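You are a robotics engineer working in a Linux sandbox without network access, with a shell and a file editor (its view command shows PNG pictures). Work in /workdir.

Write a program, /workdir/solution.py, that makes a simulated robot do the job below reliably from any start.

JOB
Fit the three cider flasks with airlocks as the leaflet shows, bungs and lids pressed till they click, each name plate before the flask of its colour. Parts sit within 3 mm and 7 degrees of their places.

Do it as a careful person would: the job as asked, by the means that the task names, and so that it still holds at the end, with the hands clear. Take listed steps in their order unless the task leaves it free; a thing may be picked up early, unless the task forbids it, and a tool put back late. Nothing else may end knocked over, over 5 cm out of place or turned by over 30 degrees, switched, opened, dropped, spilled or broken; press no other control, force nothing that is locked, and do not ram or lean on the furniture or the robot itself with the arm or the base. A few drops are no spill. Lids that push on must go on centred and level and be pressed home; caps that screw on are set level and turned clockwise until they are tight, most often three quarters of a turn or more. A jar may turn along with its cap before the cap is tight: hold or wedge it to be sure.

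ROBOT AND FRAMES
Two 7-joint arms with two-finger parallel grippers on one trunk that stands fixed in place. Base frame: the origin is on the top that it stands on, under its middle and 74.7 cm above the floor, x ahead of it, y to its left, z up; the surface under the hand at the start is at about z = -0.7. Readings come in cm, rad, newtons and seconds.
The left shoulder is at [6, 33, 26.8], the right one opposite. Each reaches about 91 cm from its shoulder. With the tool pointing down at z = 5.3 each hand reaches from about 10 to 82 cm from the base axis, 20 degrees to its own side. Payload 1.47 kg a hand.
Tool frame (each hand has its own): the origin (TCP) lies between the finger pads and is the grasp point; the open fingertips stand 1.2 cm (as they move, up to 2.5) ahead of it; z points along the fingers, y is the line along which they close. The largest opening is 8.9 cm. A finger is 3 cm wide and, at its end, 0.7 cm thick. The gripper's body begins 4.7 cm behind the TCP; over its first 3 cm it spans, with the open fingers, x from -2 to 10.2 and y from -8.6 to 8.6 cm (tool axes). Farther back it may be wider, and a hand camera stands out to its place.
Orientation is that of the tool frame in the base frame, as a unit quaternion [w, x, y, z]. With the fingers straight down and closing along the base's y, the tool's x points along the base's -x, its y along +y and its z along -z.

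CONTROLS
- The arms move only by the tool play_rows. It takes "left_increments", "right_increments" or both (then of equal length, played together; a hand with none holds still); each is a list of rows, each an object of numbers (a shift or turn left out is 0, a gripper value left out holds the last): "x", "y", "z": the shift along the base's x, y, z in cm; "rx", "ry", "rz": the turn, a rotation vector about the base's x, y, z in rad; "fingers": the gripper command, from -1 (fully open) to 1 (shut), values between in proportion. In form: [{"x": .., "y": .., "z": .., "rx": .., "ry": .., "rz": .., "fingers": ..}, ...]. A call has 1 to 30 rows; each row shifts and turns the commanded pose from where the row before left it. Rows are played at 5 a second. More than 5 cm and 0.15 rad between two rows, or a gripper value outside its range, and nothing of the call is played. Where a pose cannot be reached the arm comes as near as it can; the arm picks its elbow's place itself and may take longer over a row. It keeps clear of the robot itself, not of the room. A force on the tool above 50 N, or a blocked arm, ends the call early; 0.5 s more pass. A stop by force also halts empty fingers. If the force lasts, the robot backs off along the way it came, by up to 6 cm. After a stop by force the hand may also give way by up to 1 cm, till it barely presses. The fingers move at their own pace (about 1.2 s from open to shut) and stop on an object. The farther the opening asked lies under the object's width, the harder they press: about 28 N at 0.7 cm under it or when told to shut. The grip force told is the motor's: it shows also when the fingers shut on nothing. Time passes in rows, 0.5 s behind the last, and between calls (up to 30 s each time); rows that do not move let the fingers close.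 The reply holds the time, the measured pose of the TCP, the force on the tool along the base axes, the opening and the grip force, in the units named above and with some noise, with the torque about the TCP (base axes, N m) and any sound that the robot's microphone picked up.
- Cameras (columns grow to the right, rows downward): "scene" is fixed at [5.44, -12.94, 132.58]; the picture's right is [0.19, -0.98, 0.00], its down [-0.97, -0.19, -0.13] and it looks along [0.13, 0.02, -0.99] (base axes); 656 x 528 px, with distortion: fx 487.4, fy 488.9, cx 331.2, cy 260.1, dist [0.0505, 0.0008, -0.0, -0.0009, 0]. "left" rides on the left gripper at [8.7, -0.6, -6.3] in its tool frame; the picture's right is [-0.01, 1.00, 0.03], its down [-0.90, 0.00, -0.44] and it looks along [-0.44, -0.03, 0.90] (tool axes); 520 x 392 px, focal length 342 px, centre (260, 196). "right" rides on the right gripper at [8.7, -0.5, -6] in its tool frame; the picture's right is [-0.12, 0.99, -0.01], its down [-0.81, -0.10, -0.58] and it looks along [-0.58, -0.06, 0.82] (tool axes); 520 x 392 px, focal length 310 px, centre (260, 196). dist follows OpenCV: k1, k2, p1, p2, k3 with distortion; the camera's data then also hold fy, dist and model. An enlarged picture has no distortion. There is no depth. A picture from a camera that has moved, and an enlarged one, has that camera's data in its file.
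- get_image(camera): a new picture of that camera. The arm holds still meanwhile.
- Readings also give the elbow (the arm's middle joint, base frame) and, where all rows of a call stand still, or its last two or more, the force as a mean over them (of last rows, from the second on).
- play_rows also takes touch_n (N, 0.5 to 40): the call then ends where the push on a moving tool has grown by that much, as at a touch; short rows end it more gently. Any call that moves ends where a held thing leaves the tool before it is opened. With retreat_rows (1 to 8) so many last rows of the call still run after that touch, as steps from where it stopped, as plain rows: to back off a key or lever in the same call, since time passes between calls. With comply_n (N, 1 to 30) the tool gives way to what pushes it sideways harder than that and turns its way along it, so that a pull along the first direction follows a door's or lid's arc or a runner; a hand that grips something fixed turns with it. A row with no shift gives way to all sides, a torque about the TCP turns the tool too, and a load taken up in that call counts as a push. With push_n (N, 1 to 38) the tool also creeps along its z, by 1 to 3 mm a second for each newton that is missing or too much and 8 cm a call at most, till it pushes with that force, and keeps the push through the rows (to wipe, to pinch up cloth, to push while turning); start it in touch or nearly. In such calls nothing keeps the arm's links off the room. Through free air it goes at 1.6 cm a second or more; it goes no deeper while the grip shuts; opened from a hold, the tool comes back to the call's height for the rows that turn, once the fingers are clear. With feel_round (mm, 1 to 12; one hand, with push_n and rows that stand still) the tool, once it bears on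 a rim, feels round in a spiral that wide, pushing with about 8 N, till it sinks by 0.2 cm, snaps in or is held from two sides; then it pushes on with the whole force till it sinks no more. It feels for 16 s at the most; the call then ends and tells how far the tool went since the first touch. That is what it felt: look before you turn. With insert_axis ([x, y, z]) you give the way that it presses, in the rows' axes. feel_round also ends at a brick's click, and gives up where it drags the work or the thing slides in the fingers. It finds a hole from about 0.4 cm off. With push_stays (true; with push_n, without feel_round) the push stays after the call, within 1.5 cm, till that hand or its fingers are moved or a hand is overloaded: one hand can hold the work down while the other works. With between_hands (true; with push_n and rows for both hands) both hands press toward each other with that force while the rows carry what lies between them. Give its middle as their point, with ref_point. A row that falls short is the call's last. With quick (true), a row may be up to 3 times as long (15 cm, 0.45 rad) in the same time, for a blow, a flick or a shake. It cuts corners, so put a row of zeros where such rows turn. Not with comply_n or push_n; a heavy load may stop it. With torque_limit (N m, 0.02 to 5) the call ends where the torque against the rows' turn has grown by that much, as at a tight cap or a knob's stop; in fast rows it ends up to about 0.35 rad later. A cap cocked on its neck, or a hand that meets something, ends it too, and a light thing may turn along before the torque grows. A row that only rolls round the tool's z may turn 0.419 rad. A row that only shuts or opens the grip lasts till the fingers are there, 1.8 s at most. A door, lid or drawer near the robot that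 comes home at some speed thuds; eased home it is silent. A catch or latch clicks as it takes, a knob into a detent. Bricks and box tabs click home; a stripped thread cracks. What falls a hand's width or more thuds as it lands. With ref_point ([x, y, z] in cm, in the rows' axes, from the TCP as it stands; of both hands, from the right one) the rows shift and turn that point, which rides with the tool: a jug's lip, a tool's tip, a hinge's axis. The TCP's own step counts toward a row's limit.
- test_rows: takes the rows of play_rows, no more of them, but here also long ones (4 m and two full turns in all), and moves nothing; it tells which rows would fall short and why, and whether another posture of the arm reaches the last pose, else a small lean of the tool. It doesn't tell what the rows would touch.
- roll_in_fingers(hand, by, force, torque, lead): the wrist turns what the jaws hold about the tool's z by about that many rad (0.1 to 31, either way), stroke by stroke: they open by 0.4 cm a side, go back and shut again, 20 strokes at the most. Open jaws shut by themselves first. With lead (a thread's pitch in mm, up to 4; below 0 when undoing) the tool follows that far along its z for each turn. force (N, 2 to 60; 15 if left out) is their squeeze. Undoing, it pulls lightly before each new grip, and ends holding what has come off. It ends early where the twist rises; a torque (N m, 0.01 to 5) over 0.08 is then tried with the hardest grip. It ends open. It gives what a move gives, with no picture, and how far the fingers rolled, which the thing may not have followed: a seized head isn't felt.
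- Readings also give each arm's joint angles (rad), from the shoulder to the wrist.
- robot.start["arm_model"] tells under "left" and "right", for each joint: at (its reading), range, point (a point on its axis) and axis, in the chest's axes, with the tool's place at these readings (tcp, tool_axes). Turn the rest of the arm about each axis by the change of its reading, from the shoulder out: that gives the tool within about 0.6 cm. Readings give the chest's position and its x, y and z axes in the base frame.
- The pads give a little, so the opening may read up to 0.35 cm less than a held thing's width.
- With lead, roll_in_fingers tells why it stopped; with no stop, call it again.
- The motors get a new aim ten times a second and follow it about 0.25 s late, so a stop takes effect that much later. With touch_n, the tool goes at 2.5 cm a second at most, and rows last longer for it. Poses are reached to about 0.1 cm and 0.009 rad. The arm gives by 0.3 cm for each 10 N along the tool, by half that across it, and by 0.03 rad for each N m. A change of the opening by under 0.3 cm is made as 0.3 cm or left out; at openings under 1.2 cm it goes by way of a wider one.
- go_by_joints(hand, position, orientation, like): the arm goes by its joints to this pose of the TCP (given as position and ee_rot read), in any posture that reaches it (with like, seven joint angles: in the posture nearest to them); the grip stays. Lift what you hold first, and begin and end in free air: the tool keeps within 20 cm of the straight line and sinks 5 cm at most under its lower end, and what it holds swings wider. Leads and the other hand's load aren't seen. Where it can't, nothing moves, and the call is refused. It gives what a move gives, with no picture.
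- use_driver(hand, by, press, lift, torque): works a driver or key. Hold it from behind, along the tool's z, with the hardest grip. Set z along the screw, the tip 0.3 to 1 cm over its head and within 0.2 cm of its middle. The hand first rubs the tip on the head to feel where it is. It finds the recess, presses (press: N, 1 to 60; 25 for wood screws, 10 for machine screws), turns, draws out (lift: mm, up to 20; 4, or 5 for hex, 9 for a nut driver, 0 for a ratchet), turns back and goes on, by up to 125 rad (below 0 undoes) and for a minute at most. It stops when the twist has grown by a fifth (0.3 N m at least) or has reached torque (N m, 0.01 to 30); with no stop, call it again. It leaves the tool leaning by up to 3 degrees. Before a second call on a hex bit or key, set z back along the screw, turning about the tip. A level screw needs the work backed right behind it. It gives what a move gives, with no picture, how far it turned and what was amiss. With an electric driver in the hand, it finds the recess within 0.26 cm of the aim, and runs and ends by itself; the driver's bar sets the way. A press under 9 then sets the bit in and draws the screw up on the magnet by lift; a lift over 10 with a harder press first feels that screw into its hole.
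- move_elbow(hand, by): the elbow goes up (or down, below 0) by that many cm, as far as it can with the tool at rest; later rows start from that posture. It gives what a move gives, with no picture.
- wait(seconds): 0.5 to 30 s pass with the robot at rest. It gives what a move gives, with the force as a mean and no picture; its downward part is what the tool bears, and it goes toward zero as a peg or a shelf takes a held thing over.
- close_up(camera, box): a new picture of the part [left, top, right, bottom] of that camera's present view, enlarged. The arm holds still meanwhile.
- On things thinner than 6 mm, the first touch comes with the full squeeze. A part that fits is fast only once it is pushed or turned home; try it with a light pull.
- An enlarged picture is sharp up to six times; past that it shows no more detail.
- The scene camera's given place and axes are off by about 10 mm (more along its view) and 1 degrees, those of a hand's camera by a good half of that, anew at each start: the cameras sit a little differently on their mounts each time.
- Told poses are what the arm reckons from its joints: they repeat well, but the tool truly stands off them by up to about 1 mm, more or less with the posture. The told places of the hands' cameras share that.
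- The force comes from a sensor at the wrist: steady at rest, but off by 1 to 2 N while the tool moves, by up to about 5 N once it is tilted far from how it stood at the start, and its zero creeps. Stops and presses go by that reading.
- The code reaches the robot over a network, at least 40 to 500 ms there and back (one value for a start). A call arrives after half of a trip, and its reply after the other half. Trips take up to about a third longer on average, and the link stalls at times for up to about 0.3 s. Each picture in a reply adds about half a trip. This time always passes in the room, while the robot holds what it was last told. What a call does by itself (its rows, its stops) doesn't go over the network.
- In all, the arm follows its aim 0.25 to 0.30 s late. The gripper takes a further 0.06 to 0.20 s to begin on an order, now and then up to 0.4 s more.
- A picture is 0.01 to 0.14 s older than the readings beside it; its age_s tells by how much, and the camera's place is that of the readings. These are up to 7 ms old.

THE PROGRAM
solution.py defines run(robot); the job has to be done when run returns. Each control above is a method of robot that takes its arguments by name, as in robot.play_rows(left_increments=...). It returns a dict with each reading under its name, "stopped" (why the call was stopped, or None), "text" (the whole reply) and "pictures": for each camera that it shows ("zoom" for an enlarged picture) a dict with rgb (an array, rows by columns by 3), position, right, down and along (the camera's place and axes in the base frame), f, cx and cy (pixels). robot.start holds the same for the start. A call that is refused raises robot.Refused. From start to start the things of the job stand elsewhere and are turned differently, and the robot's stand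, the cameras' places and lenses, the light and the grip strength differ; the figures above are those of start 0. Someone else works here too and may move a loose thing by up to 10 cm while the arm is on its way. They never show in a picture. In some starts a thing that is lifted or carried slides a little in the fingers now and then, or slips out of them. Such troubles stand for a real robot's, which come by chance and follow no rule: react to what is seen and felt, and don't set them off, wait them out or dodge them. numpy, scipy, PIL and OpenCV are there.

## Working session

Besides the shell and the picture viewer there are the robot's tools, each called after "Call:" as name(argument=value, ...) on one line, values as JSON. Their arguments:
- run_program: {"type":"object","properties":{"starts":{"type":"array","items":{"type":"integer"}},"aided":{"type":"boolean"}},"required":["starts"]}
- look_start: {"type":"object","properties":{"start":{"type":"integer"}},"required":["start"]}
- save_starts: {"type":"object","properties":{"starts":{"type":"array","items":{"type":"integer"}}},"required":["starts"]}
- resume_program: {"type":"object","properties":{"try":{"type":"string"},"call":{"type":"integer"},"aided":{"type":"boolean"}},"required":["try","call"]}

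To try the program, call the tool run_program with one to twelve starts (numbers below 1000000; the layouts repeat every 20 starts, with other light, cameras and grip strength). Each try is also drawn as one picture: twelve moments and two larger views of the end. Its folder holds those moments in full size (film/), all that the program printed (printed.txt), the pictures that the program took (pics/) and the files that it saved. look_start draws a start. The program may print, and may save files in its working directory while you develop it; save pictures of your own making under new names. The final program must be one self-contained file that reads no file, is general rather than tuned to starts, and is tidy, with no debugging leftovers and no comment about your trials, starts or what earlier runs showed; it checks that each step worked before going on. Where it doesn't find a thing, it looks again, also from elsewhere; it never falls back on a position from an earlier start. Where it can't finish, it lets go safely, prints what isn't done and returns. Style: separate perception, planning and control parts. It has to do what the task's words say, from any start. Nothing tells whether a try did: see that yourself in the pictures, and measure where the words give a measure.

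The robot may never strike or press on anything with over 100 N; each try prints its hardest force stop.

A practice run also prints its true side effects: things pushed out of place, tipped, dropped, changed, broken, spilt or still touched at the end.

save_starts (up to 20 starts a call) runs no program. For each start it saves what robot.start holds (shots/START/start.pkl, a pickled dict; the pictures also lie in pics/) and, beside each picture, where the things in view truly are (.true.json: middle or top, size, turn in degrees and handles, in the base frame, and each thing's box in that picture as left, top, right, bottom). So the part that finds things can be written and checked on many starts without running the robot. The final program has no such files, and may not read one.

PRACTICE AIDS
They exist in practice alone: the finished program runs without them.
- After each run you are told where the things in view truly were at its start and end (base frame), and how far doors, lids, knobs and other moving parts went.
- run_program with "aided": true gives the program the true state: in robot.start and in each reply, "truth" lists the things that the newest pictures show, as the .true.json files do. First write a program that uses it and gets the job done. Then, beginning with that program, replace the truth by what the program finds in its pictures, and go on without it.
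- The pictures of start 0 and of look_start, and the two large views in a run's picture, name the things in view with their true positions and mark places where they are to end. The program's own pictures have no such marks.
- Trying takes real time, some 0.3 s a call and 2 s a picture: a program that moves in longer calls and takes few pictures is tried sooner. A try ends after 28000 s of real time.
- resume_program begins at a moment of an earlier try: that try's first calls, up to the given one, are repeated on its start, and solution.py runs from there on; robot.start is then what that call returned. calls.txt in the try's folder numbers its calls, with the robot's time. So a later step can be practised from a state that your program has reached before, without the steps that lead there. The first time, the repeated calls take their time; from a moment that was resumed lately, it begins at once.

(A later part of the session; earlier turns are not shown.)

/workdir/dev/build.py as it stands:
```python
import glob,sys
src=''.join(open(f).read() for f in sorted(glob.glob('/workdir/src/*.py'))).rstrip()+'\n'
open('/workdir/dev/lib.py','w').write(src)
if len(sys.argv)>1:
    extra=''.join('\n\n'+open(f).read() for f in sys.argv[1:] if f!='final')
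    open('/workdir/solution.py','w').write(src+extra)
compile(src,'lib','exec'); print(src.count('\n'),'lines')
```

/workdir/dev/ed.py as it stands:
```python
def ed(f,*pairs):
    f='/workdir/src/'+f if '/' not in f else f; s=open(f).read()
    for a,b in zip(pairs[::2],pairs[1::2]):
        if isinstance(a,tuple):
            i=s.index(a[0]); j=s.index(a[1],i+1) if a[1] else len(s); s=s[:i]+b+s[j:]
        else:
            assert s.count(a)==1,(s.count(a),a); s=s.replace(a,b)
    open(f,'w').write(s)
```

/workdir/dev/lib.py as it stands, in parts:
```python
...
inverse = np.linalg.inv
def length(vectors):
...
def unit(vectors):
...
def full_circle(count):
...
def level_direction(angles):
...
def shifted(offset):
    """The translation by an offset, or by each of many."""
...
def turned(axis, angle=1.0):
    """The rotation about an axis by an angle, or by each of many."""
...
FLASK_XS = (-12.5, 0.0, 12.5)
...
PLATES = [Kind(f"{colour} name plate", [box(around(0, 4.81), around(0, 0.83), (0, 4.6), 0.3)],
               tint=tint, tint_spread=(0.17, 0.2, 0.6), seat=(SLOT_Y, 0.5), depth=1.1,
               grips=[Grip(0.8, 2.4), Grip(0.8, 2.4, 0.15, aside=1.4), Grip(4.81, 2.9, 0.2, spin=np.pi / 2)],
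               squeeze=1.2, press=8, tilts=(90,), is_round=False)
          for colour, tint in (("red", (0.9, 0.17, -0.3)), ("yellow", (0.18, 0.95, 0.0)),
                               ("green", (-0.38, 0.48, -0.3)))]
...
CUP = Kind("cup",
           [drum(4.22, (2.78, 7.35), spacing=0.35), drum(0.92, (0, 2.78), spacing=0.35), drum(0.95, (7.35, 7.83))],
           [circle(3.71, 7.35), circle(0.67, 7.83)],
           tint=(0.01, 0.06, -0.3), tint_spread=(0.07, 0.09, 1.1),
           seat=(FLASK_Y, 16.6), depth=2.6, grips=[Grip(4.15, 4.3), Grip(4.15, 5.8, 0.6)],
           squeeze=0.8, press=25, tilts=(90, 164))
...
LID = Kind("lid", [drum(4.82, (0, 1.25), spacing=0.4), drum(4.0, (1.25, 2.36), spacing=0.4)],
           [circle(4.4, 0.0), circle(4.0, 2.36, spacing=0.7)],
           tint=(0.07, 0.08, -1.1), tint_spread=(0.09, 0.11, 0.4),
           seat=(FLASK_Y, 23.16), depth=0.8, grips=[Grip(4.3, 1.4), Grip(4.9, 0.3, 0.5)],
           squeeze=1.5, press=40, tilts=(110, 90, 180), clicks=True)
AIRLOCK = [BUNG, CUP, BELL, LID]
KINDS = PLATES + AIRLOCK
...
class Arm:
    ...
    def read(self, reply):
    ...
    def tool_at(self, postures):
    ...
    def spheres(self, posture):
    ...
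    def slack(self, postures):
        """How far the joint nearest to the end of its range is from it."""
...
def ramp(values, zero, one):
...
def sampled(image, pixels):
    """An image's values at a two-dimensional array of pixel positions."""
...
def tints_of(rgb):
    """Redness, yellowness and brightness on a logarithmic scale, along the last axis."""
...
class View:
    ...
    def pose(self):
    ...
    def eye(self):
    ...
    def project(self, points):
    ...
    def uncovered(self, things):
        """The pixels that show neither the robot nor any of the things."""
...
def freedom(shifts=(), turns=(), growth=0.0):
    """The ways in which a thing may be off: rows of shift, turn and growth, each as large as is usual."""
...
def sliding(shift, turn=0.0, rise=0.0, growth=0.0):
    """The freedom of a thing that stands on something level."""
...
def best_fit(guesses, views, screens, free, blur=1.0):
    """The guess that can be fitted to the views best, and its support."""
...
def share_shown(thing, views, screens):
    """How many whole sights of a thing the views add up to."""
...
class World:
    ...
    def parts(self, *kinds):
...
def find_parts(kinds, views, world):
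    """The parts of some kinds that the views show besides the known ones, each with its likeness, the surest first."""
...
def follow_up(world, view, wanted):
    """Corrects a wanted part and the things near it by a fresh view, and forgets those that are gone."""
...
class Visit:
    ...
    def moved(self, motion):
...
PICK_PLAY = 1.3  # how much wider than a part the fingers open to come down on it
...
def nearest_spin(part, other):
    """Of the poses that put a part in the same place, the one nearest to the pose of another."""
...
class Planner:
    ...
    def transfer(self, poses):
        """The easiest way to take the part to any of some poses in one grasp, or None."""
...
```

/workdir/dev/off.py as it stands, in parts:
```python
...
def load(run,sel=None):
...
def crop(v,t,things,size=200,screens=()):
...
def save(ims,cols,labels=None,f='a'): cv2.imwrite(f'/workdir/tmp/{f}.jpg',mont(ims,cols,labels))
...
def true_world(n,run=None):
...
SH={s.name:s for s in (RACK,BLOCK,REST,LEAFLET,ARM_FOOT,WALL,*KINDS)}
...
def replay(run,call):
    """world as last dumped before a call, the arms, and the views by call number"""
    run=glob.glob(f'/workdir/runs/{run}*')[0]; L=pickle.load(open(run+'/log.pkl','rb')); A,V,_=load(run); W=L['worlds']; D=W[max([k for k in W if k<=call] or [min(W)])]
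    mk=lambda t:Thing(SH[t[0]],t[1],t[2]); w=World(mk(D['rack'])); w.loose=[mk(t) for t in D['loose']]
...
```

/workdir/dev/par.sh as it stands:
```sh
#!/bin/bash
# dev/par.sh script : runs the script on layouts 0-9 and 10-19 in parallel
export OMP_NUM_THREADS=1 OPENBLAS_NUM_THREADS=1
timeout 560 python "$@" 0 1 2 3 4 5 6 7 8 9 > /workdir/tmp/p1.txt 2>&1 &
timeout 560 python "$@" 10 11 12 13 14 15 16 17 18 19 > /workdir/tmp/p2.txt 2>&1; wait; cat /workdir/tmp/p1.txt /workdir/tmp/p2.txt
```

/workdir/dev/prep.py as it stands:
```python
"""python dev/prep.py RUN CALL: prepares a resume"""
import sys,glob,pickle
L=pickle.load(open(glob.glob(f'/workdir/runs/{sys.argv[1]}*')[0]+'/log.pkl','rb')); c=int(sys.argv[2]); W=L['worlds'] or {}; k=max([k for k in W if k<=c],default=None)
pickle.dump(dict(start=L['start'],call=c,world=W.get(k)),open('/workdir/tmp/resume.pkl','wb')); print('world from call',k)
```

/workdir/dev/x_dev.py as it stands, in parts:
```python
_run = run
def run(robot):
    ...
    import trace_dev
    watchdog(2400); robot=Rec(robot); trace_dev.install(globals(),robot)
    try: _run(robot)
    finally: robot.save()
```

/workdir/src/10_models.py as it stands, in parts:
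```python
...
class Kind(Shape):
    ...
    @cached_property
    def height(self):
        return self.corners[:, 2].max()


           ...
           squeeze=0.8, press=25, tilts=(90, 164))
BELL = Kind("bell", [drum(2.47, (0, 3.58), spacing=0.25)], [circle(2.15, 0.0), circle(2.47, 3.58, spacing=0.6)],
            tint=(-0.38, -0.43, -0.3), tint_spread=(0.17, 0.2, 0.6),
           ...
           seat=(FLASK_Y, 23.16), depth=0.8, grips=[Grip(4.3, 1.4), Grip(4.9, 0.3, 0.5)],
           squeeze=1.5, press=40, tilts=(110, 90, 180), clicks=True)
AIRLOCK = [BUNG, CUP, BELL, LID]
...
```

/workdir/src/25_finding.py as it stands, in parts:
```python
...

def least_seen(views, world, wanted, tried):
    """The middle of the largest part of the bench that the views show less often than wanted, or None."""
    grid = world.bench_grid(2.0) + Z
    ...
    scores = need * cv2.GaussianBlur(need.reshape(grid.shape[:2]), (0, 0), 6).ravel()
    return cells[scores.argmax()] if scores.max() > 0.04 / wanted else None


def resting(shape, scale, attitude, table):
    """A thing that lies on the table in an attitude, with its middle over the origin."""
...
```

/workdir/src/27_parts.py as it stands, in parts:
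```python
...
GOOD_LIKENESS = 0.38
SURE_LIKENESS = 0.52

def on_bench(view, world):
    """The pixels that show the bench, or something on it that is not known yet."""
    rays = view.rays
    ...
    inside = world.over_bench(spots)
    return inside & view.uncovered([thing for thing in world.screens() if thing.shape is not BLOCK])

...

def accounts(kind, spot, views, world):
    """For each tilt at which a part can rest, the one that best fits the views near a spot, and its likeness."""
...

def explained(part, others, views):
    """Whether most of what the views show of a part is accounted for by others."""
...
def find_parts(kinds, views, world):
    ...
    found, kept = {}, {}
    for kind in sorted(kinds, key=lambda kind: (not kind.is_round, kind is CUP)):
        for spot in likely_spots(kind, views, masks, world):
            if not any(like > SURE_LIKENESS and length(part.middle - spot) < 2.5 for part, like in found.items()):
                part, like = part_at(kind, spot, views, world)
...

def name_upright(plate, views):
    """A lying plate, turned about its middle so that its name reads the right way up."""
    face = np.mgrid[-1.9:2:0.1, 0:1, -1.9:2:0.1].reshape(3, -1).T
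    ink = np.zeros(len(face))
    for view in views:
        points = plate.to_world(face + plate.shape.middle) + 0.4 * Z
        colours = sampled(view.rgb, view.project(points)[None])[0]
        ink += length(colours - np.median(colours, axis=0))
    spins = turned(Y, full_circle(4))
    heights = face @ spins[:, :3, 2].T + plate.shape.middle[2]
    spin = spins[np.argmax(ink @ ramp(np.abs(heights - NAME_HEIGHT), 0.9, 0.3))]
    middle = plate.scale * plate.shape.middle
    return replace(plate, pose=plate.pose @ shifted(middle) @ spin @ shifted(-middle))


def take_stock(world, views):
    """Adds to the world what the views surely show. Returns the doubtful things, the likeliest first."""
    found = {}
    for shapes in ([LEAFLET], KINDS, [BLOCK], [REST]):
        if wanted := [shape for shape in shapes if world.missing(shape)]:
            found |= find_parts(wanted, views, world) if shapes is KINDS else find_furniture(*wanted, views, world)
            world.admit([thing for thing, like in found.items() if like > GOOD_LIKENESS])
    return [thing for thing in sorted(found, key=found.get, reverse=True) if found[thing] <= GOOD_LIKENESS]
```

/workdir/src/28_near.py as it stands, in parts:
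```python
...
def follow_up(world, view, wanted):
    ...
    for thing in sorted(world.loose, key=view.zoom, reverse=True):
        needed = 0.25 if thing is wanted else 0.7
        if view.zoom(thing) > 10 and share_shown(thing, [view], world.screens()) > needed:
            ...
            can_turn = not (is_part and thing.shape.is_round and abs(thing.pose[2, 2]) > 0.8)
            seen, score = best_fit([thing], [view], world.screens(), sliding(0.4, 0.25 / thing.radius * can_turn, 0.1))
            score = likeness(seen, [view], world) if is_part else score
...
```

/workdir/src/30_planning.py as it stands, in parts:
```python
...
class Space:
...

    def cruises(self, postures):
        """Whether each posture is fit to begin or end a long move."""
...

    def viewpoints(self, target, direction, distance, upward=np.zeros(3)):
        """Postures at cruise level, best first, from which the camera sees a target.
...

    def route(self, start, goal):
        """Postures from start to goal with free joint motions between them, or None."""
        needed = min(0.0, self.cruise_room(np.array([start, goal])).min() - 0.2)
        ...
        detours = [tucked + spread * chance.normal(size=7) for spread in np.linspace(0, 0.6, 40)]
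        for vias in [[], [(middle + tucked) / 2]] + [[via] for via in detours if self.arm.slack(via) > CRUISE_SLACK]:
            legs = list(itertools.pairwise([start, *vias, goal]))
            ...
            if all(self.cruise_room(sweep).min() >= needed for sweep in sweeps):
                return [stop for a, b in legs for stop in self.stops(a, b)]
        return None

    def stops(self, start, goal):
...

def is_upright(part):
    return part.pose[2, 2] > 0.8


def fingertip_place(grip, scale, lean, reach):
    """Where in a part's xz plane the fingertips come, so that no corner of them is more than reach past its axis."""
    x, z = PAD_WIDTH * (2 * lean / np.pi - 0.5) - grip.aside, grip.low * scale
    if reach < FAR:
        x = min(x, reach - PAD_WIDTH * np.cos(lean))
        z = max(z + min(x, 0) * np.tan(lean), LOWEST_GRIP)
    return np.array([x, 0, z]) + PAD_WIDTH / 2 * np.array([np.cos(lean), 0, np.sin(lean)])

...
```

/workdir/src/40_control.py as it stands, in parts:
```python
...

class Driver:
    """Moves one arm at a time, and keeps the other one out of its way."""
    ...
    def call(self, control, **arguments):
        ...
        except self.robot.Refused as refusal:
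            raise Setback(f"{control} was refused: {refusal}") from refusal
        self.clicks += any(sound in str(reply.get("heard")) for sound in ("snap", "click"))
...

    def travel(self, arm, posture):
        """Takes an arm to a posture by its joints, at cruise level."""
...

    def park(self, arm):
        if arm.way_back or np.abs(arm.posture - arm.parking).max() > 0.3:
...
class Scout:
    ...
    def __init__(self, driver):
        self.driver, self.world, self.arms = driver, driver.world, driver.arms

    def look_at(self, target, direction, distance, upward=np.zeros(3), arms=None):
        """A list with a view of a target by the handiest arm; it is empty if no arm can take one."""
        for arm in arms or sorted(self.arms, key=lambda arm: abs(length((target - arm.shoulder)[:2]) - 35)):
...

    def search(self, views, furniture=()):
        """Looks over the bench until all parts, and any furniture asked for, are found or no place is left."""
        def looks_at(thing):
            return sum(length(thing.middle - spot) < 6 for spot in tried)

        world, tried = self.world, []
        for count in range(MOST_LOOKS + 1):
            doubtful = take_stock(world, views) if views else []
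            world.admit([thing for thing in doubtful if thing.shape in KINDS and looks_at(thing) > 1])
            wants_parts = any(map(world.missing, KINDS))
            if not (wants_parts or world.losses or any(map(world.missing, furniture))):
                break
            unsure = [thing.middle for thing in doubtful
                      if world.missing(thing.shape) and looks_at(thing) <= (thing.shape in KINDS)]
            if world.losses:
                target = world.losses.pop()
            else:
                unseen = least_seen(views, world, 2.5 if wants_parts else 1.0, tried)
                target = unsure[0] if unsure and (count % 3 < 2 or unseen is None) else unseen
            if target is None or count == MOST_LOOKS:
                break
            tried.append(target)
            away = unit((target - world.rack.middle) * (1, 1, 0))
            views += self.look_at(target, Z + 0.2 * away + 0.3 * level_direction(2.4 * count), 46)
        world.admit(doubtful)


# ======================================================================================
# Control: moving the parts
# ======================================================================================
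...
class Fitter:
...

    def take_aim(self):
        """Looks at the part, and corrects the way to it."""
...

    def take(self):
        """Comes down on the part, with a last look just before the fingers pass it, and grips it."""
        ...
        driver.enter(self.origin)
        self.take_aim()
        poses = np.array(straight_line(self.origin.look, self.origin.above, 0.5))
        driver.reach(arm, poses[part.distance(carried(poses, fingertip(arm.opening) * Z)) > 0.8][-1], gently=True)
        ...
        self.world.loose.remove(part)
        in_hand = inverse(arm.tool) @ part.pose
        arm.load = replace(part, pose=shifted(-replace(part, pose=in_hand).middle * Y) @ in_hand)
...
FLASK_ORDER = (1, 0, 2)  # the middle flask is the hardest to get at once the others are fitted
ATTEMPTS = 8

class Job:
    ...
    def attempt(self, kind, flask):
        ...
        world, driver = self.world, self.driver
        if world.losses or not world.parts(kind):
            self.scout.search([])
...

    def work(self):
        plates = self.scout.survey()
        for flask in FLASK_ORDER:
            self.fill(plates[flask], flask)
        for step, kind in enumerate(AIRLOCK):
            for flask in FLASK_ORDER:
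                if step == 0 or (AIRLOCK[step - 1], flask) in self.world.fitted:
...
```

```bash
cd /workdir && cat > tmp/e.py <<'E'
import sys; sys.path.insert(0,'/workdir/dev')
from ed import ed
ed('10_models.py','circle(2.15, 0.0)','circle(1.9, 0.0)','tilts=(110, 90, 180)','tilts=(107, 180)',
'''    def height(self):
        return self.corners[:, 2].max()''','''    def height(self):
        """The height of its broad part."""
        return self.corners[length(self.corners[:, :2]) > 1, 2].max()''')
ed('27_parts.py',
('def accounts(','def explained('),'''def name_upright(plate, views):
    """A fallen plate, turned about its middle so that its name reads the right way up."""
    face = np.mgrid[-1.9:2:0.1, 0:1, -1.9:2:0.1].reshape(3, -1).T
    ink = np.zeros(len(face))
    for view in views:
        points = plate.to_world(face + plate.shape.middle + np.copysign(0.4, plate.to_local(view.eye)[1]) * Y)
        colours = sampled(view.rgb, view.project(points)[None])[0]
        ink += length(colours - np.median(colours, axis=0))
    spins = turned(Y, full_circle(4))
    heights = face @ spins[:, :3, 2].T + plate.shape.middle[2]
    return turned_over(plate, spins[np.argmax(ink @ ramp(np.abs(heights - NAME_HEIGHT), 0.9, 0.3))])


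def mouth_at_foot(bell, views):
    """A bell, turned end for end if that puts its foot where the views show its dark mouth."""
    rings, evidence = np.multiply.outer((0.4, 1.1), level_direction(full_circle(16))), 0.0
    for view in views:
        facing = unit(view.eye - bell.middle) @ bell.pose[:3, 2]
        colours = sampled(view.rgb, view.project(bell.to_world(rings + BELL.height * (facing > 0) * Z)))
        middle, rim = np.median(tints_of(colours)[..., 2], axis=1)
        evidence += facing * ramp(abs(facing), 0.2, 0.5) * (rim - middle - MOUTH_DARKNESS)
    return turned_over(bell, turned(X, np.pi)) if evidence > 0 else bell


def right_way_round(part, views):
    """Settles which end of a part is which, where its outline does not tell."""
    if part.shape is BELL:
        return mouth_at_foot(part, views)
    return part if part.shape.is_round or is_upright(part) else name_upright(part, views)


def accounts(kind, spot, views, world):
    """For each tilt at which a part can rest, the one that best fits the views near a spot, and its likeness."""
    def put(attitude):
        in_block = not kind.is_round and attitude[2, 2] > 0.5
        part = resting(kind, world.rack.scale, attitude, world.table + in_block * BLOCK_FLOOR)
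        return replace(part, pose=shifted(spot * (1, 1, 0)) @ part.pose)

    views = best_views(put(np.eye(4)), views, world)
    for group in attitudes(kind) if views else ():
        free = sliding(0.9, 0.2 if len(group) > 1 else 0.0)
        part, _ = best_fit([put(attitude) for attitude in group], views, world.things(), free)
        if share_shown(part, views, world.things()) > 0.5:
            part = right_way_round(part, views)
            yield part, likeness(part, views, world)


def propped_up(guesses, views, world):
    """The best account of a part that lies on something or leans against it, and its likeness."""
    raised = [replace(guess, pose=shifted(height * Z) @ guess.pose) for guess in guesses for height in (0.5, 2.0)]
    part, _ = best_fit(raised, views, world.things(), freedom(0.8 * np.eye(3), 0.25 * np.eye(3)))
    part = right_way_round(part, views)
    return part, likeness(part, views, world) * (part.corners[:, 2].min() > world.table - 0.4)


def part_at(kind, spot, views, world):
    """The part of a kind that the views show near a spot, and its likeness. In doubt it stands upright."""
    best, score, guesses = None, 0.0, []
    for part, like in accounts(kind, spot, views, world):
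        guesses.append(part)
        if like > (1.3 if best and is_upright(best) else 1.0) * score:
            best, score = part, like
        if score > SURE_LIKENESS:
            return best, score
    if score > LEAST_LIKENESS / 2 and len(views := best_views(best, views, world)) > 1:
        part, like = propped_up(guesses, views, world)
        if like > max(1.3 * score, GOOD_LIKENESS):
            return part, like
    return best, score


''',
('def name_upright(plate, views):\n    """A lying','def take_stock('),'',
'''    return inside & view.uncovered([thing for thing in world.screens() if thing.shape is not BLOCK])''',
'''    tall = [thing for thing in world.screens() if thing.shape not in (BLOCK, REST, RACK)]
    return inside & view.uncovered([*tall, replace(world.rack, shape=Shape("flasks", RACK.solids[1:]))])''',
'"""The pixels that show the bench, or something on it that is not known yet."""','"""The pixels that show where a part can lie, or one that is not known yet."""')
ed('25_finding.py','def resting(','''def is_upright(part):
    return part.pose[2, 2] > 0.8


def turned_over(part, turn):
    """A part turned about its middle, by a rotation given in its own frame."""
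    middle = part.scale * part.shape.middle
    return replace(part, pose=part.pose @ shifted(middle) @ turn @ shifted(-middle))


def resting(''')
ed('28_near.py',('            seen, score = best_fit([thing]','            if thing is wanted'),'''            seen, score = best_fit([thing], [view], world.screens(), sliding(0.4, 0.25 / thing.radius * can_turn))
            seen = right_way_round(seen, [view]) if thing is wanted else seen
            score = likeness(seen, [view], world) if is_part else score
''')
ed('30_planning.py','''def is_upright(part):
    return part.pose[2, 2] > 0.8


''','',
('    def cruises(','    def viewpoints('),'''    def at_ease(self, postures):
        """Whether each posture keeps well away from the joints' limits and from a stretched elbow."""
        return (self.arm.slack(postures) > CRUISE_SLACK) & (postures[..., 1] > -1.1) & (postures[..., 3] > 0.75)

    def cruises(self, postures):
        """Whether each posture is fit to begin or end a long move."""
        return self.at_ease(postures) & (self.cruise_room(postures) > 0)

''',
'''    def route(self, start, goal):
        """Postures from start to goal with free joint motions between them, or None."""''','''    def routes(self, start, goal):
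        """Rows of postures from start to goal with free joint motions between them, the most direct first."""''',
'if self.arm.slack(via) > CRUISE_SLACK]','if self.at_ease(via)]',
'''                return [stop for a, b in legs for stop in self.stops(a, b)]
        return None
''','''                yield [stop for a, b in legs for stop in self.stops(a, b)]
''')
ed('40_control.py','''class Driver:''','''class Refusal(Setback):
    """The robot has not begun a move."""


class Driver:''','raise Setback(f"{control} was refused','raise Refusal(f"{control} was refused',
('    def travel(','    def park('),'''    def swing(self, arm, posture):
        tool = arm.tool_at(posture)
        x, y, z, w = Rotation.from_matrix(tool[:3, :3]).as_quat().tolist()
        reply = self.call("go_by_joints", hand=arm.side, position=tool[:3, 3].tolist(),
                          orientation=[w, x, y, z], like=posture.tolist())
        if reply["stopped"]:
            raise Setback(reply["stopped"])

    def travel(self, arm, posture):
        """Takes an arm to a posture by its joints, at cruise level."""
        self.back_out(arm)
        other = self.other(arm)
        space = Space(self.world, arm, other.spheres(other.posture), arm.opening, arm.load)
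        for choice in range(3):
            for route in itertools.islice(space.routes(arm.posture, posture), choice, choice + 1):
                with suppress(Refusal):
                    for stop in route:
                        self.swing(arm, stop)
                    return
        arm.shunned.append(posture)
        raise Setback(f"the {arm.side} arm has no free way")

''')
E
python tmp/e.py && python dev/build.py
sed -i 's/^SURE_LIKENESS = 0.52/SURE_LIKENESS = 0.52\nMOUTH_DARKNESS = 0.5  # how much darker than its rim the mouth of a bell is at least/' src/27_parts.py && python dev/build.py && time dev/par.sh dev/find_test.py
```

```text
2147 lines
2148 lines
0 43 | 47 | 46 | 58 55 50 | 72 65 55 X33 | 70 65 64 | 71 69 69 25s
1 51 | 46 | 46 | 61 54 53 | 67 62 60 | 63 62 54 | 67 66 60 26s
2 43 | 50 | 40 | 58 55 51 | 67 66 62 | 61 60 56 | 59 59 57 29s
3 52 | 64 | 51 | 60 57 55 | 74 68 63 X34 X29 X29 | 65 64 64 | 70 67 67 28s
4 50 | 55 | 44(e0.8) | 61 56 55 | 73 72 61 X29 | 64 63 60 | 66 65 60 32s
5 39 | 60 | 33(e0.9) | 54 53 51 | 70 70 56 | 56 52 51 | 62 62 57 24s
6 43 | 52 | 41 | 59 53 51 | 64 49 49 | 61 56 54 | 65 63 61 23s
7 53 | 54 X29 | 43 | 58 57 54 | 77 68(e2.0)(a175) MISS3 | 63 63 58 X30 | 66 64 63 27s
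8 45 | 54 | 48 | 55 52 42 | 61 60 58 X29 | 58 55 52 | 62 58 55 25s
9 35 | 46 | 24(e1.7) | 62 60 56 | 74 63 43 | 59 59 57 | 65 63 62 24s
10 47 | 49 | 43 | 58 53 48 | 69 44 X28 MISS0 | 64 62 59 | 71 66 62 X27 30s
11 46 | 32 | 44 | 62 59 MISS0 | 75 58 44 X27 | 60 59 53 X39 | 65 61 61 X32 27s
12 46 | 37 | 63 | 58 55 48 | 73 69 55 | 61 58 55 | 61 61 57 X30 29s
13 43 | 49 | 41 | 57 54 53 | 64 60 57 | 62 58 58 | 65 64 55 X31 21s
14 50 X28 | 55(e0.8) | 52 | 63 58 52 | 62 61 47 | 60 59 56 | 70 62 58 27s
15 44 | 40 | 44 | 59 59 58 | 65 64 57 X27 | 66 64 57 | 67 65 65 24s
16 42 | 53 | 41 | 60 51 X30 27 | 69 58 51 | 62 61 34 | 68 63 61 X37 X31 26s
17 42 | 48 | 46 | 55 55 47 | 68 63 46 | 58 56 56 | 59 55 52 25s
18 39 | 44 | 40 | 55 54 52 | 60 59 58 X27 | 60 56 53 | 65 57 53 30s
19 37(e0.7) | 61(e1.6) | 43 | 55 55 47 | 67 57 55 | 49 48 44 | 59 57 56 25s
real	4m24.748s
user	8m44.665s
sys	0m0.486s
```

```bash
cd /workdir && cat > tmp/t3.py <<'E'
import sys; sys.path.insert(0,'/workdir/dev')
from off import *
ims=[];labs=[]
for f in ('0','10'):
    a,b=pickle.load(open(f'/workdir/tmp/ims{f}.pkl','rb')); ims+=a; labs+=b
save([cv2.resize(i,(190,190)) for i in ims],6,labs)
w,A,V=true_world(7); print([(t.middle,t.pose[:3,2]) for t in w.parts(CUP)])
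w.loose=[]
for p,l in find_parts([CUP],V,w).items(): print(p.middle,p.pose[:3,2],l,p.corners[:,2].min()-w.table)
w,A,V=true_world(19); print([(t.middle,t.pose[:3,2]) for t in w.parts(PLATES[1])])
w.loose=[]
for p,l in find_parts([PLATES[1]],V,w).items(): print(p.middle,p.pose[:3,2],l,p.corners[:,2].min()-w.table,[(v.eye) for v in best_views(p,V,w)],[l for _,l in accounts(p.shape,p.middle,V,w)])
E
python tmp/t3.py
```

```text
[(array([36.4 ,  9.9 ,  2.81]), array([0., 0., 1.])), (array([36.  , 15.4 ,  1.11]), array([ 0.95, -0.33,  0.  ])), (array([49.  , -8.2 ,  2.81]), array([0., 0., 1.]))]
[48.93 -8.17  2.76] [0. 0. 1.] 0.7713385875533191 0.0
[36.23  9.64  4.79] [-0.01  0.09 -1.  ] 0.6766101136839332 2.0090459796058804
[ 71.24 -35.62   2.56] [ 0.23 -0.22 -0.95] 0.4356888312594613 -0.21114558466536715
[49.71  2.41  2.74] [ 0.09  0.26 -0.96] 0.3657742396665392 -2.220446049250313e-16
[ 64.28 -49.45   2.74] [ 0.08 -0.26 -0.96] 0.31009116264332554 1.5543122344752192e-15
[59.38  7.57  2.74] [-0.26  0.1  -0.96] 0.20770117110559225 2.4424906541753444e-15
[(array([  6.5 , -74.1 ,   2.06]), array([0., 0., 1.]))]
[  6.41 -74.29   3.67] [0.13 0.12 0.98] 0.6060621695053822 1.8169732997048205 [array([ 10.22, -75.73,  68.15]), array([ 29.28, -23.93,  51.02]), array([ 24.36, -23.94,  51.28])] [np.float64(0.47081532042513324), np.float64(0.14455091985348759)]
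```

View /workdir/tmp/a.jpg

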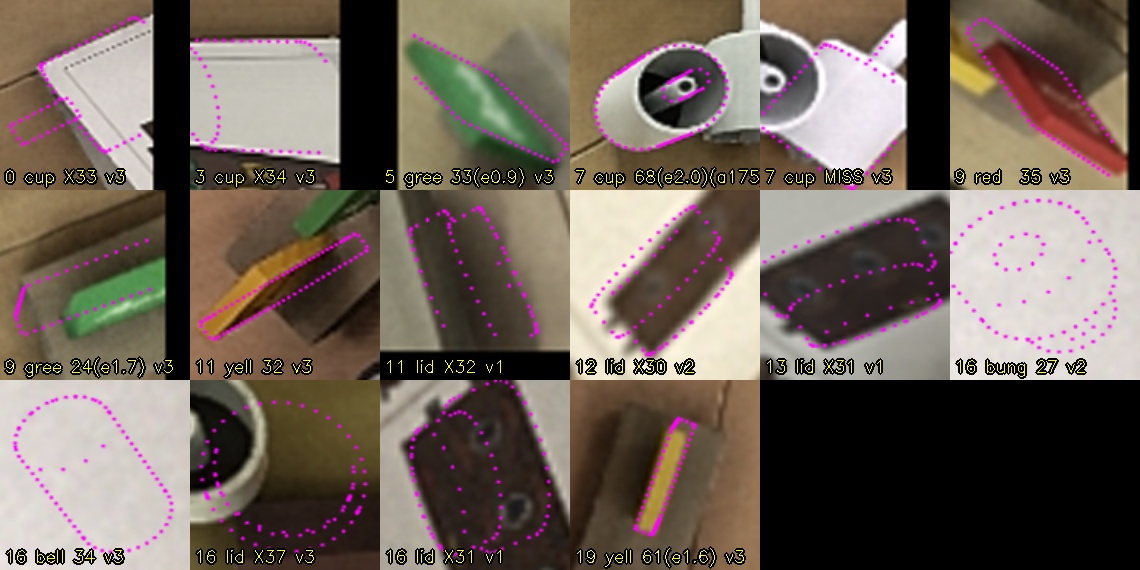

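```bash
cd /workdir && cat > tmp/e.py <<'E'
import sys; sys.path.insert(0,'/workdir/dev')
from ed import ed
ed('27_parts.py','''    if score > LEAST_LIKENESS / 2 and len(views := best_views(best, views, world)) > 1:''',
'''    may_have_fallen = any(length(spot - loss) < 20 for loss in world.losses)
    if may_have_fallen and score > LEAST_LIKENESS / 2 and len(views := best_views(best, views, world)) > 1:''',
'''    for kind in sorted(kinds, key=lambda kind: (not kind.is_round, kind is CUP)):
''','''    for kind in sorted(kinds, key=lambda kind: (not kind.is_round, kind is CUP)):
        found |= parts_at_seats(kind, views, world)
''',
'def explained(','''def parts_at_seats(kind, views, world):
    """The parts of a kind that lie on seats over which something has been lost, each with its likeness."""
    found = {}
    for flask in range(len(FLASK_XS)):
        seat = world.seat(kind, flask)
        if (kind, flask) not in world.fitted and any(length((seat.middle - loss)[:2]) < 6 for loss in world.losses):
            if seen := best_views(seat, views, world, 0.4):
                part, like = propped_up([seat], seen, world)
                found |= {part: like} if like > LEAST_LIKENESS else {}
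    return found


def explained(''')
ed('40_control.py',
'''        self.driver, self.world, self.arms = driver, driver.world, driver.arms

    def look_at''','''        self.driver, self.world, self.arms = driver, driver.world, driver.arms
        self.losses_searched = 0

    def look_at''',
('    def search(','# ====='),'''    def search(self, views, furniture=()):
        """Looks over the bench until all parts, and any furniture asked for, are found or no place is left.

        It begins with two looks at each place where something has lately gone missing.
        """
        def looks_at(place, radius=6):
            return sum(length(place - spot) < radius for spot in tried)

        world, tried = self.world, []
        losses, self.losses_searched = world.losses[self.losses_searched:], len(world.losses)
        for count in range(MOST_LOOKS + 1):
            targets = [loss for loss in losses if looks_at(loss, 12) < 2]
            if not targets or count == MOST_LOOKS:
                doubtful = take_stock(world, views) if views else []
                world.admit([thing for thing in doubtful if thing.shape in KINDS and looks_at(thing.middle) > 2])
                wants_parts = any(map(world.missing, KINDS))
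                unsure = [thing.middle for thing in doubtful
                          if world.missing(thing.shape) and looks_at(thing.middle) <= 2 * (thing.shape in KINDS)]
                unseen = least_seen(views, world, 2.5 if wants_parts else 1.0, tried, losses)
                targets = unsure + unseen if count % 3 < 2 else unseen + unsure
                if count == MOST_LOOKS or not (targets and any(map(world.missing, [*KINDS, *furniture]))):
                    break
            tried.append(targets[0])
            away = unit((targets[0] - world.rack.middle) * (1, 1, 0))
            views += self.look_at(targets[0], Z + 0.2 * away + 0.3 * level_direction(2.4 * count), 46)
        world.admit(doubtful)


''',
('    def take_aim(','    def take('),'''    def look_at_part(self, expected, play):
        """Returns the part's pose as it is seen now, provided that it is near the expected one."""
        part = self.transfer.part
        follow_up(self.world, self.driver.look(self.arm), part)
        seen = replace(part, pose=nearest_spin(part, expected))
        is_gone = part not in self.world.loose or length(seen.corners - expected.corners).max() > play
        if is_gone or seen.pose[:3, 2] @ expected.pose[:3, 2] < 0.97:
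            raise Setback(f"the {self.kind.name} does not lie as it was seen")
        return seen.pose

''',
'''        self.take_aim()
        poses = np.array(''','''        planned = self.part_at(self.origin)
        pose = self.look_at_part(planned, 1.2)
        self.origin = self.origin.moved(pose @ inverse(planned.pose))
        if not self.has_room(self.origin, PICK_PLAY):
            raise Setback(f"the fingers have no room beside the {self.kind.name}")
        poses = np.array(''',
'''        self.take_aim()
        driver.reach(arm, self.origin.above''','''        self.look_at_part(self.part_at(self.origin), 0.6)
        driver.reach(arm, self.origin.above''',
'in_hand = inverse(arm.tool) @ part.pose','in_hand = inverse(arm.tool) @ pose',
'''        if world.losses or not world.parts(kind):''','''        if len(world.losses) > self.scout.losses_searched or not world.parts(kind):''',
'''        for flask in FLASK_ORDER:
            self.fill(plates[flask], flask)
        for step, kind in enumerate(AIRLOCK):
            for flask in FLASK_ORDER:''','''        for flask in 2 * FLASK_ORDER:
            self.fill(plates[flask], flask)
        for step, kind in enumerate(AIRLOCK):
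            for flask in 2 * FLASK_ORDER:''',
'''    def work(self):
''','''    def work(self):
        """Goes round the flasks twice in each step, as a seat may be easier to fill once other parts are gone."""
''','ATTEMPTS = 8','ATTEMPTS = 6')
ed('25_finding.py','def least_seen(views, world, wanted, tried):','def least_seen(views, world, wanted, tried, hints):',
'"""The middle of the largest part of the bench that the views show less often than wanted, or None."""',
'''"""A list with the middle of a large part of the bench that the views show less often than wanted, if any.

    Places near the hints come first.
    """''',
'''    return cells[scores.argmax()] if scores.max() > 0.04 / wanted else None''',
'''    scores *= (scores > 0.04 / wanted) * (1 + sum(10 * ramp(length(cells - hint), 45, 10) for hint in hints))
    return [cells[scores.argmax()]] if scores.any() else []''')
E
python tmp/e.py && python dev/build.py && cat > tmp/t4.py <<'E'
import sys; sys.path.insert(0,'/workdir/dev')
from off import *
# follow_up on the logged close looks, with no free height
for run,pairs in (('020',[(213,215),(236,238),(262,264),(287,289),(313,315),(326,328),(339,341),(164,166),(189,191)]),):
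    w0,A,V,L=replay(run,370)
    txt=open(glob.glob(f'/workdir/runs/{run}*')[0]+'/printed.txt').read()
    for a,b in pairs:
        m=re.search(rf'^ *{a} +\d+ follow_up (.*?)@\[(.*?)\]/(\d+)',txt,re.M); kind=SH[m[1]]; spot=np.array(m[2].split(),float)
        w=replace(w0,loose=[t for t in w0.loose if t.shape not in KINDS],losses=[])
        p,l=part_at(kind,spot,[V[a]],w); w.loose.append(p); o=[]
        for c in (a,b):
            m0=p.corners; follow_up(w,V[c],p); o.append(f'{p.middle} t{np.degrees(np.arccos(p.pose[2,2].clip(-1,1))):.0f} d{length(p.corners-m0).max():.2f} l{likeness(p,[V[c]],w):.2f}')
        print(kind.name,o)
w,A,V,L=replay('020',370); vs=[V[c] for c in V if c>=350]
w.loose=[t for t in w.loose if t.shape not in KINDS]; w.losses=[np.array([35,-58,1.]),np.array([60,-50,1.]),np.array([60,-20,1.])]; t=time.time()
F=find_parts(KINDS,vs,w); print(time.time()-t); ims=[];labs=[]
for p,l in F.items():
    print(p.shape.name,p.middle,int(np.degrees(np.arccos(p.pose[2,2].clip(-1,1)))),round(l,2)); ims.append(crop(best_views(p,vs,w,.3)[0],p,[p],190)); labs.append(f'{p.shape.name[:5]} {l:.2f}')
save(ims,6,labs)
E
python tmp/t4.py
```

```text
2173 lines
bell ['[12.51  7.52  1.23] t0 d0.00 l0.62', '[12.41  7.45  1.23] t0 d0.12 l0.55']
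bell ['[16.33 -6.45  1.23] t0 d0.00 l0.63', '[16.28 -6.54  1.23] t0 d0.10 l0.51']
bell ['[ 19.1  -67.42   0.69] t90 d0.00 l0.57', '[ 19.04 -67.38   0.69] t90 d0.12 l0.57']
cup ['[49.11 19.29  3.29] t0 d0.00 l0.36', '[49.12 19.3   3.29] t0 d0.01 l0.33']
red name plate ['[ 41.27 -63.72   2.32] t0 d0.00 l0.48', '[ 41.21 -63.78   2.32] t0 d0.09 l0.49']
yellow name plate ['[ 30.12 -53.59   2.32] t0 d0.00 l0.47', '[ 30.06 -53.62   2.32] t0 d0.09 l0.44']
green name plate ['[ 35.67 -58.65   2.32] t0 d0.00 l0.50', '[ 35.62 -58.65   2.32] t0 d0.07 l0.56']
lid ['[ 64.54 -23.88   0.63] t180 d5.67 l0.46', '[ 64.62 -23.84   0.63] t180 d0.09 l0.40']
lid ['[ 59.65 -55.45   0.63] t180 d5.70 l0.41', '[ 59.46 -55.4    0.63] t180 d0.20 l0.37']
14.720248460769653
cup [47.81 -4.94  3.29] 0 0.67
lid [54.54 -7.8   0.63] 0 0.67
lid [ 59.62 -55.09   0.63] 180 0.64
green name plate [ 32.34 -62.22  -0.11] 89 0.61
bung [ 51.58 -29.69   0.96] 0 0.56
yellow name plate [ 29.9  -53.3    2.32] 0 0.53
red name plate [ 48.42 -64.54  -0.11] 89 0.52
bung [ 64.32 -41.34   1.31] 65 0.52
bell [35.37 21.21  1.23] 0 0.51
bung [ 64.26 -61.94   0.96] 180 0.49
lid [ 65.66 -21.     1.74] 106 0.49
cup [40.92 36.2   1.54] 89 0.45
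bell [ 19.21 -67.8    1.23] 180 0.36
cup [73.67  1.79  1.54] 89 0.23
lid [ 44.83 -38.98   0.63] 0 0.21
```

View /workdir/tmp/a.jpg

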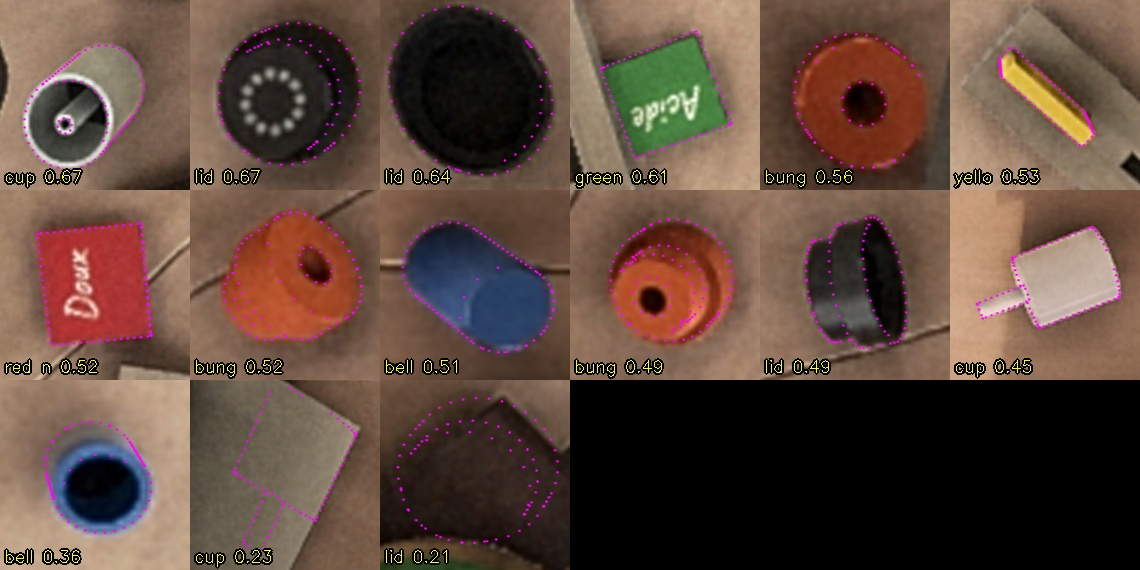

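```bash
cd /workdir && cat > tmp/t5.py <<'E'
import sys; sys.path.insert(0,'/workdir/dev')
from off import *
def dark(p,view):
    facing = unit(view.eye - p.middle) @ p.pose[:3, 2]
    end = p.shape.height * (facing > 0) * Z
    rings=np.multiply.outer((0.2,.5,.7,.8,.9,1.0,1.1,1.3,1.5), level_direction(full_circle(40)))
    b=tints_of(sampled(view.rgb, view.project(p.to_world(rings+end))).mean(axis=1))[..., 2]
    return b-b[[0,-1]].mean()
ims=[];labs=[]
for run in ('018','019','020'):
    w0,A,V,L=replay(run,1000)
    txt=open(glob.glob(f'/workdir/runs/{run}*')[0]+'/printed.txt').read()
    for m in re.finditer(rf'^ *(\d+) +\d+ follow_up (lid|bung)@\[(.*?)\]/(\d+)(.*)',txt,re.M):
        kind=SH[m[2]]; spot=np.array(m[3].split(),float); v=V[int(m[1])]
        w=replace(w0,loose=[t for t in w0.loose if t.shape not in KINDS],losses=[])
        acc=list(accounts(kind,spot,[v],w))
        if not acc: continue
        print(run,m[1],m[2],m[5][:28],[(int(np.degrees(np.arccos(p.pose[2,2].clip(-1,1)))),float(round(l,2))) for p,l in acc], *([dark(acc[0][0],v),dark(acc[-1][0],v)] if kind is LID else []))
        if kind is LID: ims.append(crop(v,acc[0][0],[],150)); labs.append(run+' '+m[1])
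save(ims,8,labs)
for n in range(0,20,5):
    w,A,V=true_world(n); o=[]
    for p in w.parts(LID):
        vs=best_views(p,V,w)
        if vs:
            q,_=best_fit([p],vs,w.things(),sliding(.5)); o+=[dark(q,v) for v in vs]
    print(n,np.mean(o,0),np.min(o,0))
E
python tmp/t5.py
```

```text
018 114 bung  err[ 0.    0.04 -0.06]/0 sh [(0, 0.56), (89, 0.25), (65, 0.31), (180, 0.23)]
018 138 bung  err[ 0.11 -0.02 -0.06]/0 sh [(0, 0.55), (89, 0.26), (65, 0.3), (180, 0.21)]
018 153 bung  err[ 2.11 -5.02 -0.46]/65 s [(0, 0.01), (89, 0.04), (65, 0.01), (180, 0.1)]
018 212 bung  err[ 0.38 -0.5  -0.46]/65 s [(0, 0.29), (89, 0.25), (65, 0.54), (180, 0.19)]
018 262 bung  err[ 0.09 -0.01 -0.06]/0 sh [(0, 0.57), (89, 0.26), (65, 0.3), (180, 0.17)]
018 267 bung  err[ 0.03  0.01 -0.06]/0 sh [(0, 0.57), (89, 0.24), (65, 0.3), (180, 0.21)]
018 293 bung  err[ 0.03  0.06 -0.06]/0 sh [(0, 0.48), (89, 0.22), (65, 0.27), (180, 0.23)]
018 475 lid  err[ 0.05 -0.01 -0.11]/0 sh [(0, 0.54), (106, 0.28), (180, 0.27)] [ 0.01 -0.    0.08  0.37  0.58  0.62  0.41  0.   -0.01] [-0.04  0.29  0.16  0.13  0.11  0.1   0.1   0.1   0.04]
018 495 lid  err[-0.64  0.05 -0.11]/180  [(0, 0.25), (106, 0.26), (180, 0.33)] [-0.43 -0.46 -0.45 -0.4  -0.33 -0.34 -0.28  0.07  0.43] [-0.65 -0.6  -0.56 -0.52 -0.43 -0.25 -0.07  0.29  0.65]
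018 591 lid  err[ 0.09  0.03 -0.11]/0 sh [(0, 0.48), (106, 0.25), (180, 0.3)] [ 0.04  0.02  0.07  0.34  0.56  0.59  0.36 -0.02 -0.04] [-0.03  0.31  0.16  0.11  0.09  0.07  0.05  0.08  0.03]
018 615 lid  err[ 0.08  0.03 -0.11]/0 sh [(0, 0.51), (107, 0.25), (180, 0.33)] [ 0.01 -0.    0.    0.43  0.87  0.89  0.59 -0.01 -0.01] [-0.08  0.33  0.33  0.23  0.21  0.18  0.16  0.24  0.08]
018 642 lid  err[-0.03  0.51 -0.11]/180  [(0, 0.34), (106, 0.36), (180, 0.43)] [-0.22 -0.12 -0.04  0.1   0.24  0.29  0.3   0.25  0.22] [ 0.    0.   -0.1  -0.14 -0.17 -0.19 -0.21 -0.09 -0.  ]
018 690 lid  err[ 0.15  0.49 -0.11]/180  [(0, 0.34), (106, 0.33), (180, 0.43)] [-0.18 -0.08 -0.01  0.11  0.26  0.31  0.33  0.26  0.18] [-0.01 -0.   -0.09 -0.13 -0.16 -0.2  -0.21 -0.1   0.01]
018 738 lid  err[-0.05  0.52 -0.11]/180  [(0, 0.33), (106, 0.32), (180, 0.44)] [-0.2  -0.12 -0.04  0.06  0.2   0.25  0.29  0.24  0.2 ] [ 0.    0.01 -0.09 -0.14 -0.16 -0.18 -0.22 -0.12 -0.  ]
018 786 lid  err[ 0.2   0.46 -0.11]/180  [(0, 0.35), (106, 0.33), (180, 0.45)] [-0.2  -0.07  0.    0.12  0.25  0.29  0.31  0.23  0.2 ] [ 0.02 -0.01 -0.11 -0.15 -0.19 -0.22 -0.23 -0.12 -0.02]Traceback (most recent call last):
  File "/workdir/tmp/t5.py", line 11, in <module>
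    w0,A,V,L=replay(run,1000)
             ~~~~~~^^^^^^^^^^
  File "/workdir/dev/off.py", line 72, in replay
    run=glob.glob(f'/workdir/runs/{run}*')[0]; L=pickle.load(open(run+'/log.pkl','rb')); A,V,_=load(run); W=L['worlds']; D=W[max([k for k in W if k<=call] or [min(W)])]
                                                                                                                                                               ~~~^^^
ValueError: min() iterable argument is empty
```

View /workdir/tmp/a.jpg

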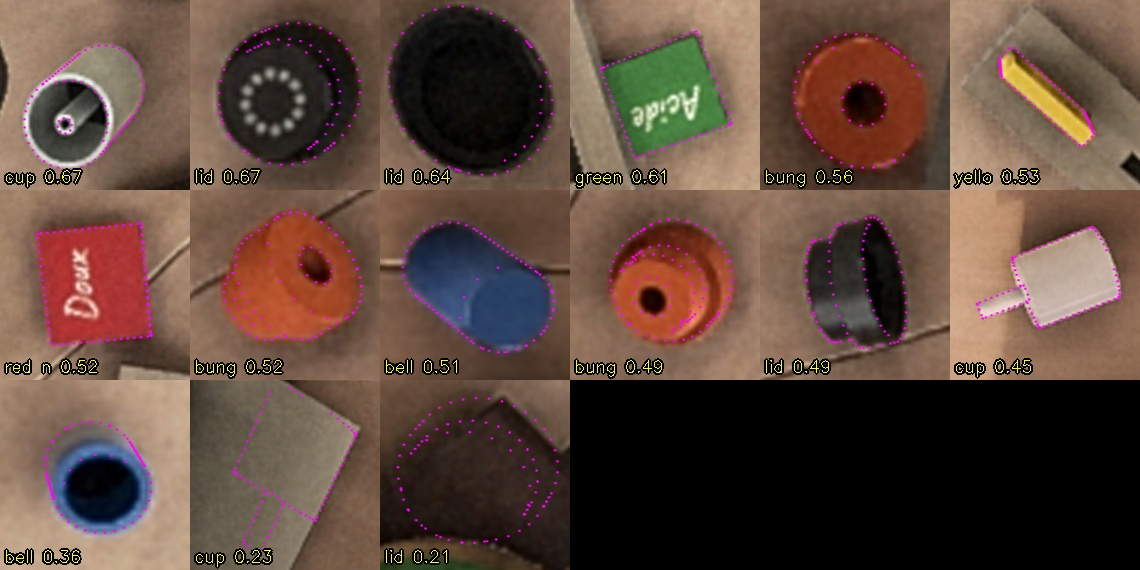

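```bash
cd /workdir && cat > tmp/e.py <<'E'
import sys; sys.path.insert(0,'/workdir/dev')
from ed import ed
ed('27_parts.py',('def part_at(','def parts_at_seats'),'''def part_at(kind, spot, views, world):
    """The part of a kind that the views show near a spot, and its likeness.

    In doubt it stands upright, unless something has gone missing nearby.
    """
    may_have_fallen = any(length(spot - loss) < 20 for loss in world.losses)
    best, score, guesses = None, 0.0, []
    for part, like in accounts(kind, spot, views, world):
        guesses.append(part)
        if like > (1.3 if best and is_upright(best) and not may_have_fallen else 1.0) * score:
            best, score = part, like
        if score > SURE_LIKENESS and not may_have_fallen:
            break
    if may_have_fallen and LEAST_LIKENESS / 2 < score < SURE_LIKENESS:
        views = best_views(best, views, world)
        part, like = propped_up(guesses, views, world) if len(views) > 1 else (None, 0.0)
        if like > max(1.3 * score, GOOD_LIKENESS):
            return part, like
    return best, score


''')
E
python tmp/e.py; sed -i 's/watchdog(2400)/watchdog(2700)/' dev/x_dev.py; python dev/build.py dev/x_dev.py && cd tmp && (timeout 500 python ../dev/dry.py 18 | tail -5) && cd .. && python dev/prep.py 020 370 && time dev/par.sh dev/plan_test.py
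```

```text
2177 lines
 438    0 sink 4.0 -> 0.00 side [-0.02  0.  ] clicks 5 
 439    0 sink 40 -> 0.00 side [-0.02  0.  ] clicks 6 
 439    0 press_home 0.00 clicks 6 
All three flasks are fitted.
444 13.090116739273071
world from call 370
0 r0e r0e r0e | l0 l0 r0 | r30 r0 r0 | r0 r0 r0 | r0 r0 r0 | 14s
1 l23e l15e r0e | l-15 l15 r-15 | l-45 l-45 l0 | l0 l0 l-15 | l-15 l0 l0 | 11s
2 r38f r-45f r-45f | r15 r0 r15 | l0 l-75 r15 | r-15 r0 r15 | r15 r0 r15 | 21s
3 r38f r38f r-52f | l-30 r0 r0 | l-45 r0 r0 | r15 r0 r0 | l-15 l0 r15 | 19s
4 r38f r0e r-38f | r0 r0 r0 | r0 l0 r0 | r0 r0 r0 | r0 r15 r0 | 11s
5 -- r38f r-60f | r-30 l0 r30 | r15 l0 r15 | r15 r15 r15 | r15 l0 r15 | 24s
6 r0e r0e r0e | r0 r0 r0 | l0 l0 l-30 | r0 r0 r0 | r0 r0 r0 | 13s
7 r0e r0e r0e | r0 r0 r0 | l-60 r0 r0 | r0 r15 r0 | r0 r0 r0 | 14s
8 r0e r0e r8e | l0 r0 r0 | l0 l0 r-15 | r-15 r0 r0 | r15 r0 r0 | 11s
9 r0e r0e r0e | r0 r0 r0 | l-30 l0 r0 | r0 l0 r0 | r0 r0 r0 | 11s
10 r0e r-38f r8e | l0 l0 l15 | l-45 r0 r0 | l-15 r0 r-15 | r0 l0 l-15 | 27s
11 r0e l38f r0e | l0 l15 l-30 | l0 l0 l0 | l-45 r-15 r-15 | r0 r0 l15 | 19s
12 r38f r0e r38f | l0 l0 r0 | r0 l0 r0 | r0 r0 r0 | r0 r0 r0 | 13s
13 r0e l-38f l0e | l0 l0 l0 | l0 l0 l0 | l0 l0 l0 | l0 l0 r0 | 10s
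14 r0e r0e r0e | l-15 r0 r0 | r-15 r0 r0 | r0 r0 r0 | r0 r0 r0 | 10s
15 r38f r-38f r38f | l-15 l0 r0 | r0 r0 r0 | r0 r0 r0 | r15 r15 r0 | 18s
16 -- r38f r38f | r30 r15 r15 | r15 l0 r15 | r15 l0 r15 | r15 r15 r15 | 31s
17 r38f r0e r38f | l0 l0 r0 | r0 l0 l15 | l0 r0 r0 | r0 r0 r15 | 12s
18 r0e r0e r0e | r0 r0 r0 | l0 l0 r0 | r0 r0 r0 | r-15 r0 r0 | 10s
19 r38f r38f r38f | l15 l0 r0 | l-15 l-15 r15 | r-15 r0 r15 | r15 r0 r0 | 20s
real	2m50.798s
user	5m11.106s
sys	0m7.593s
```

Call:
resume_program(try="020_start98", call=370, aided=true)

```text
refused: call: 1 to 368 in that try
```

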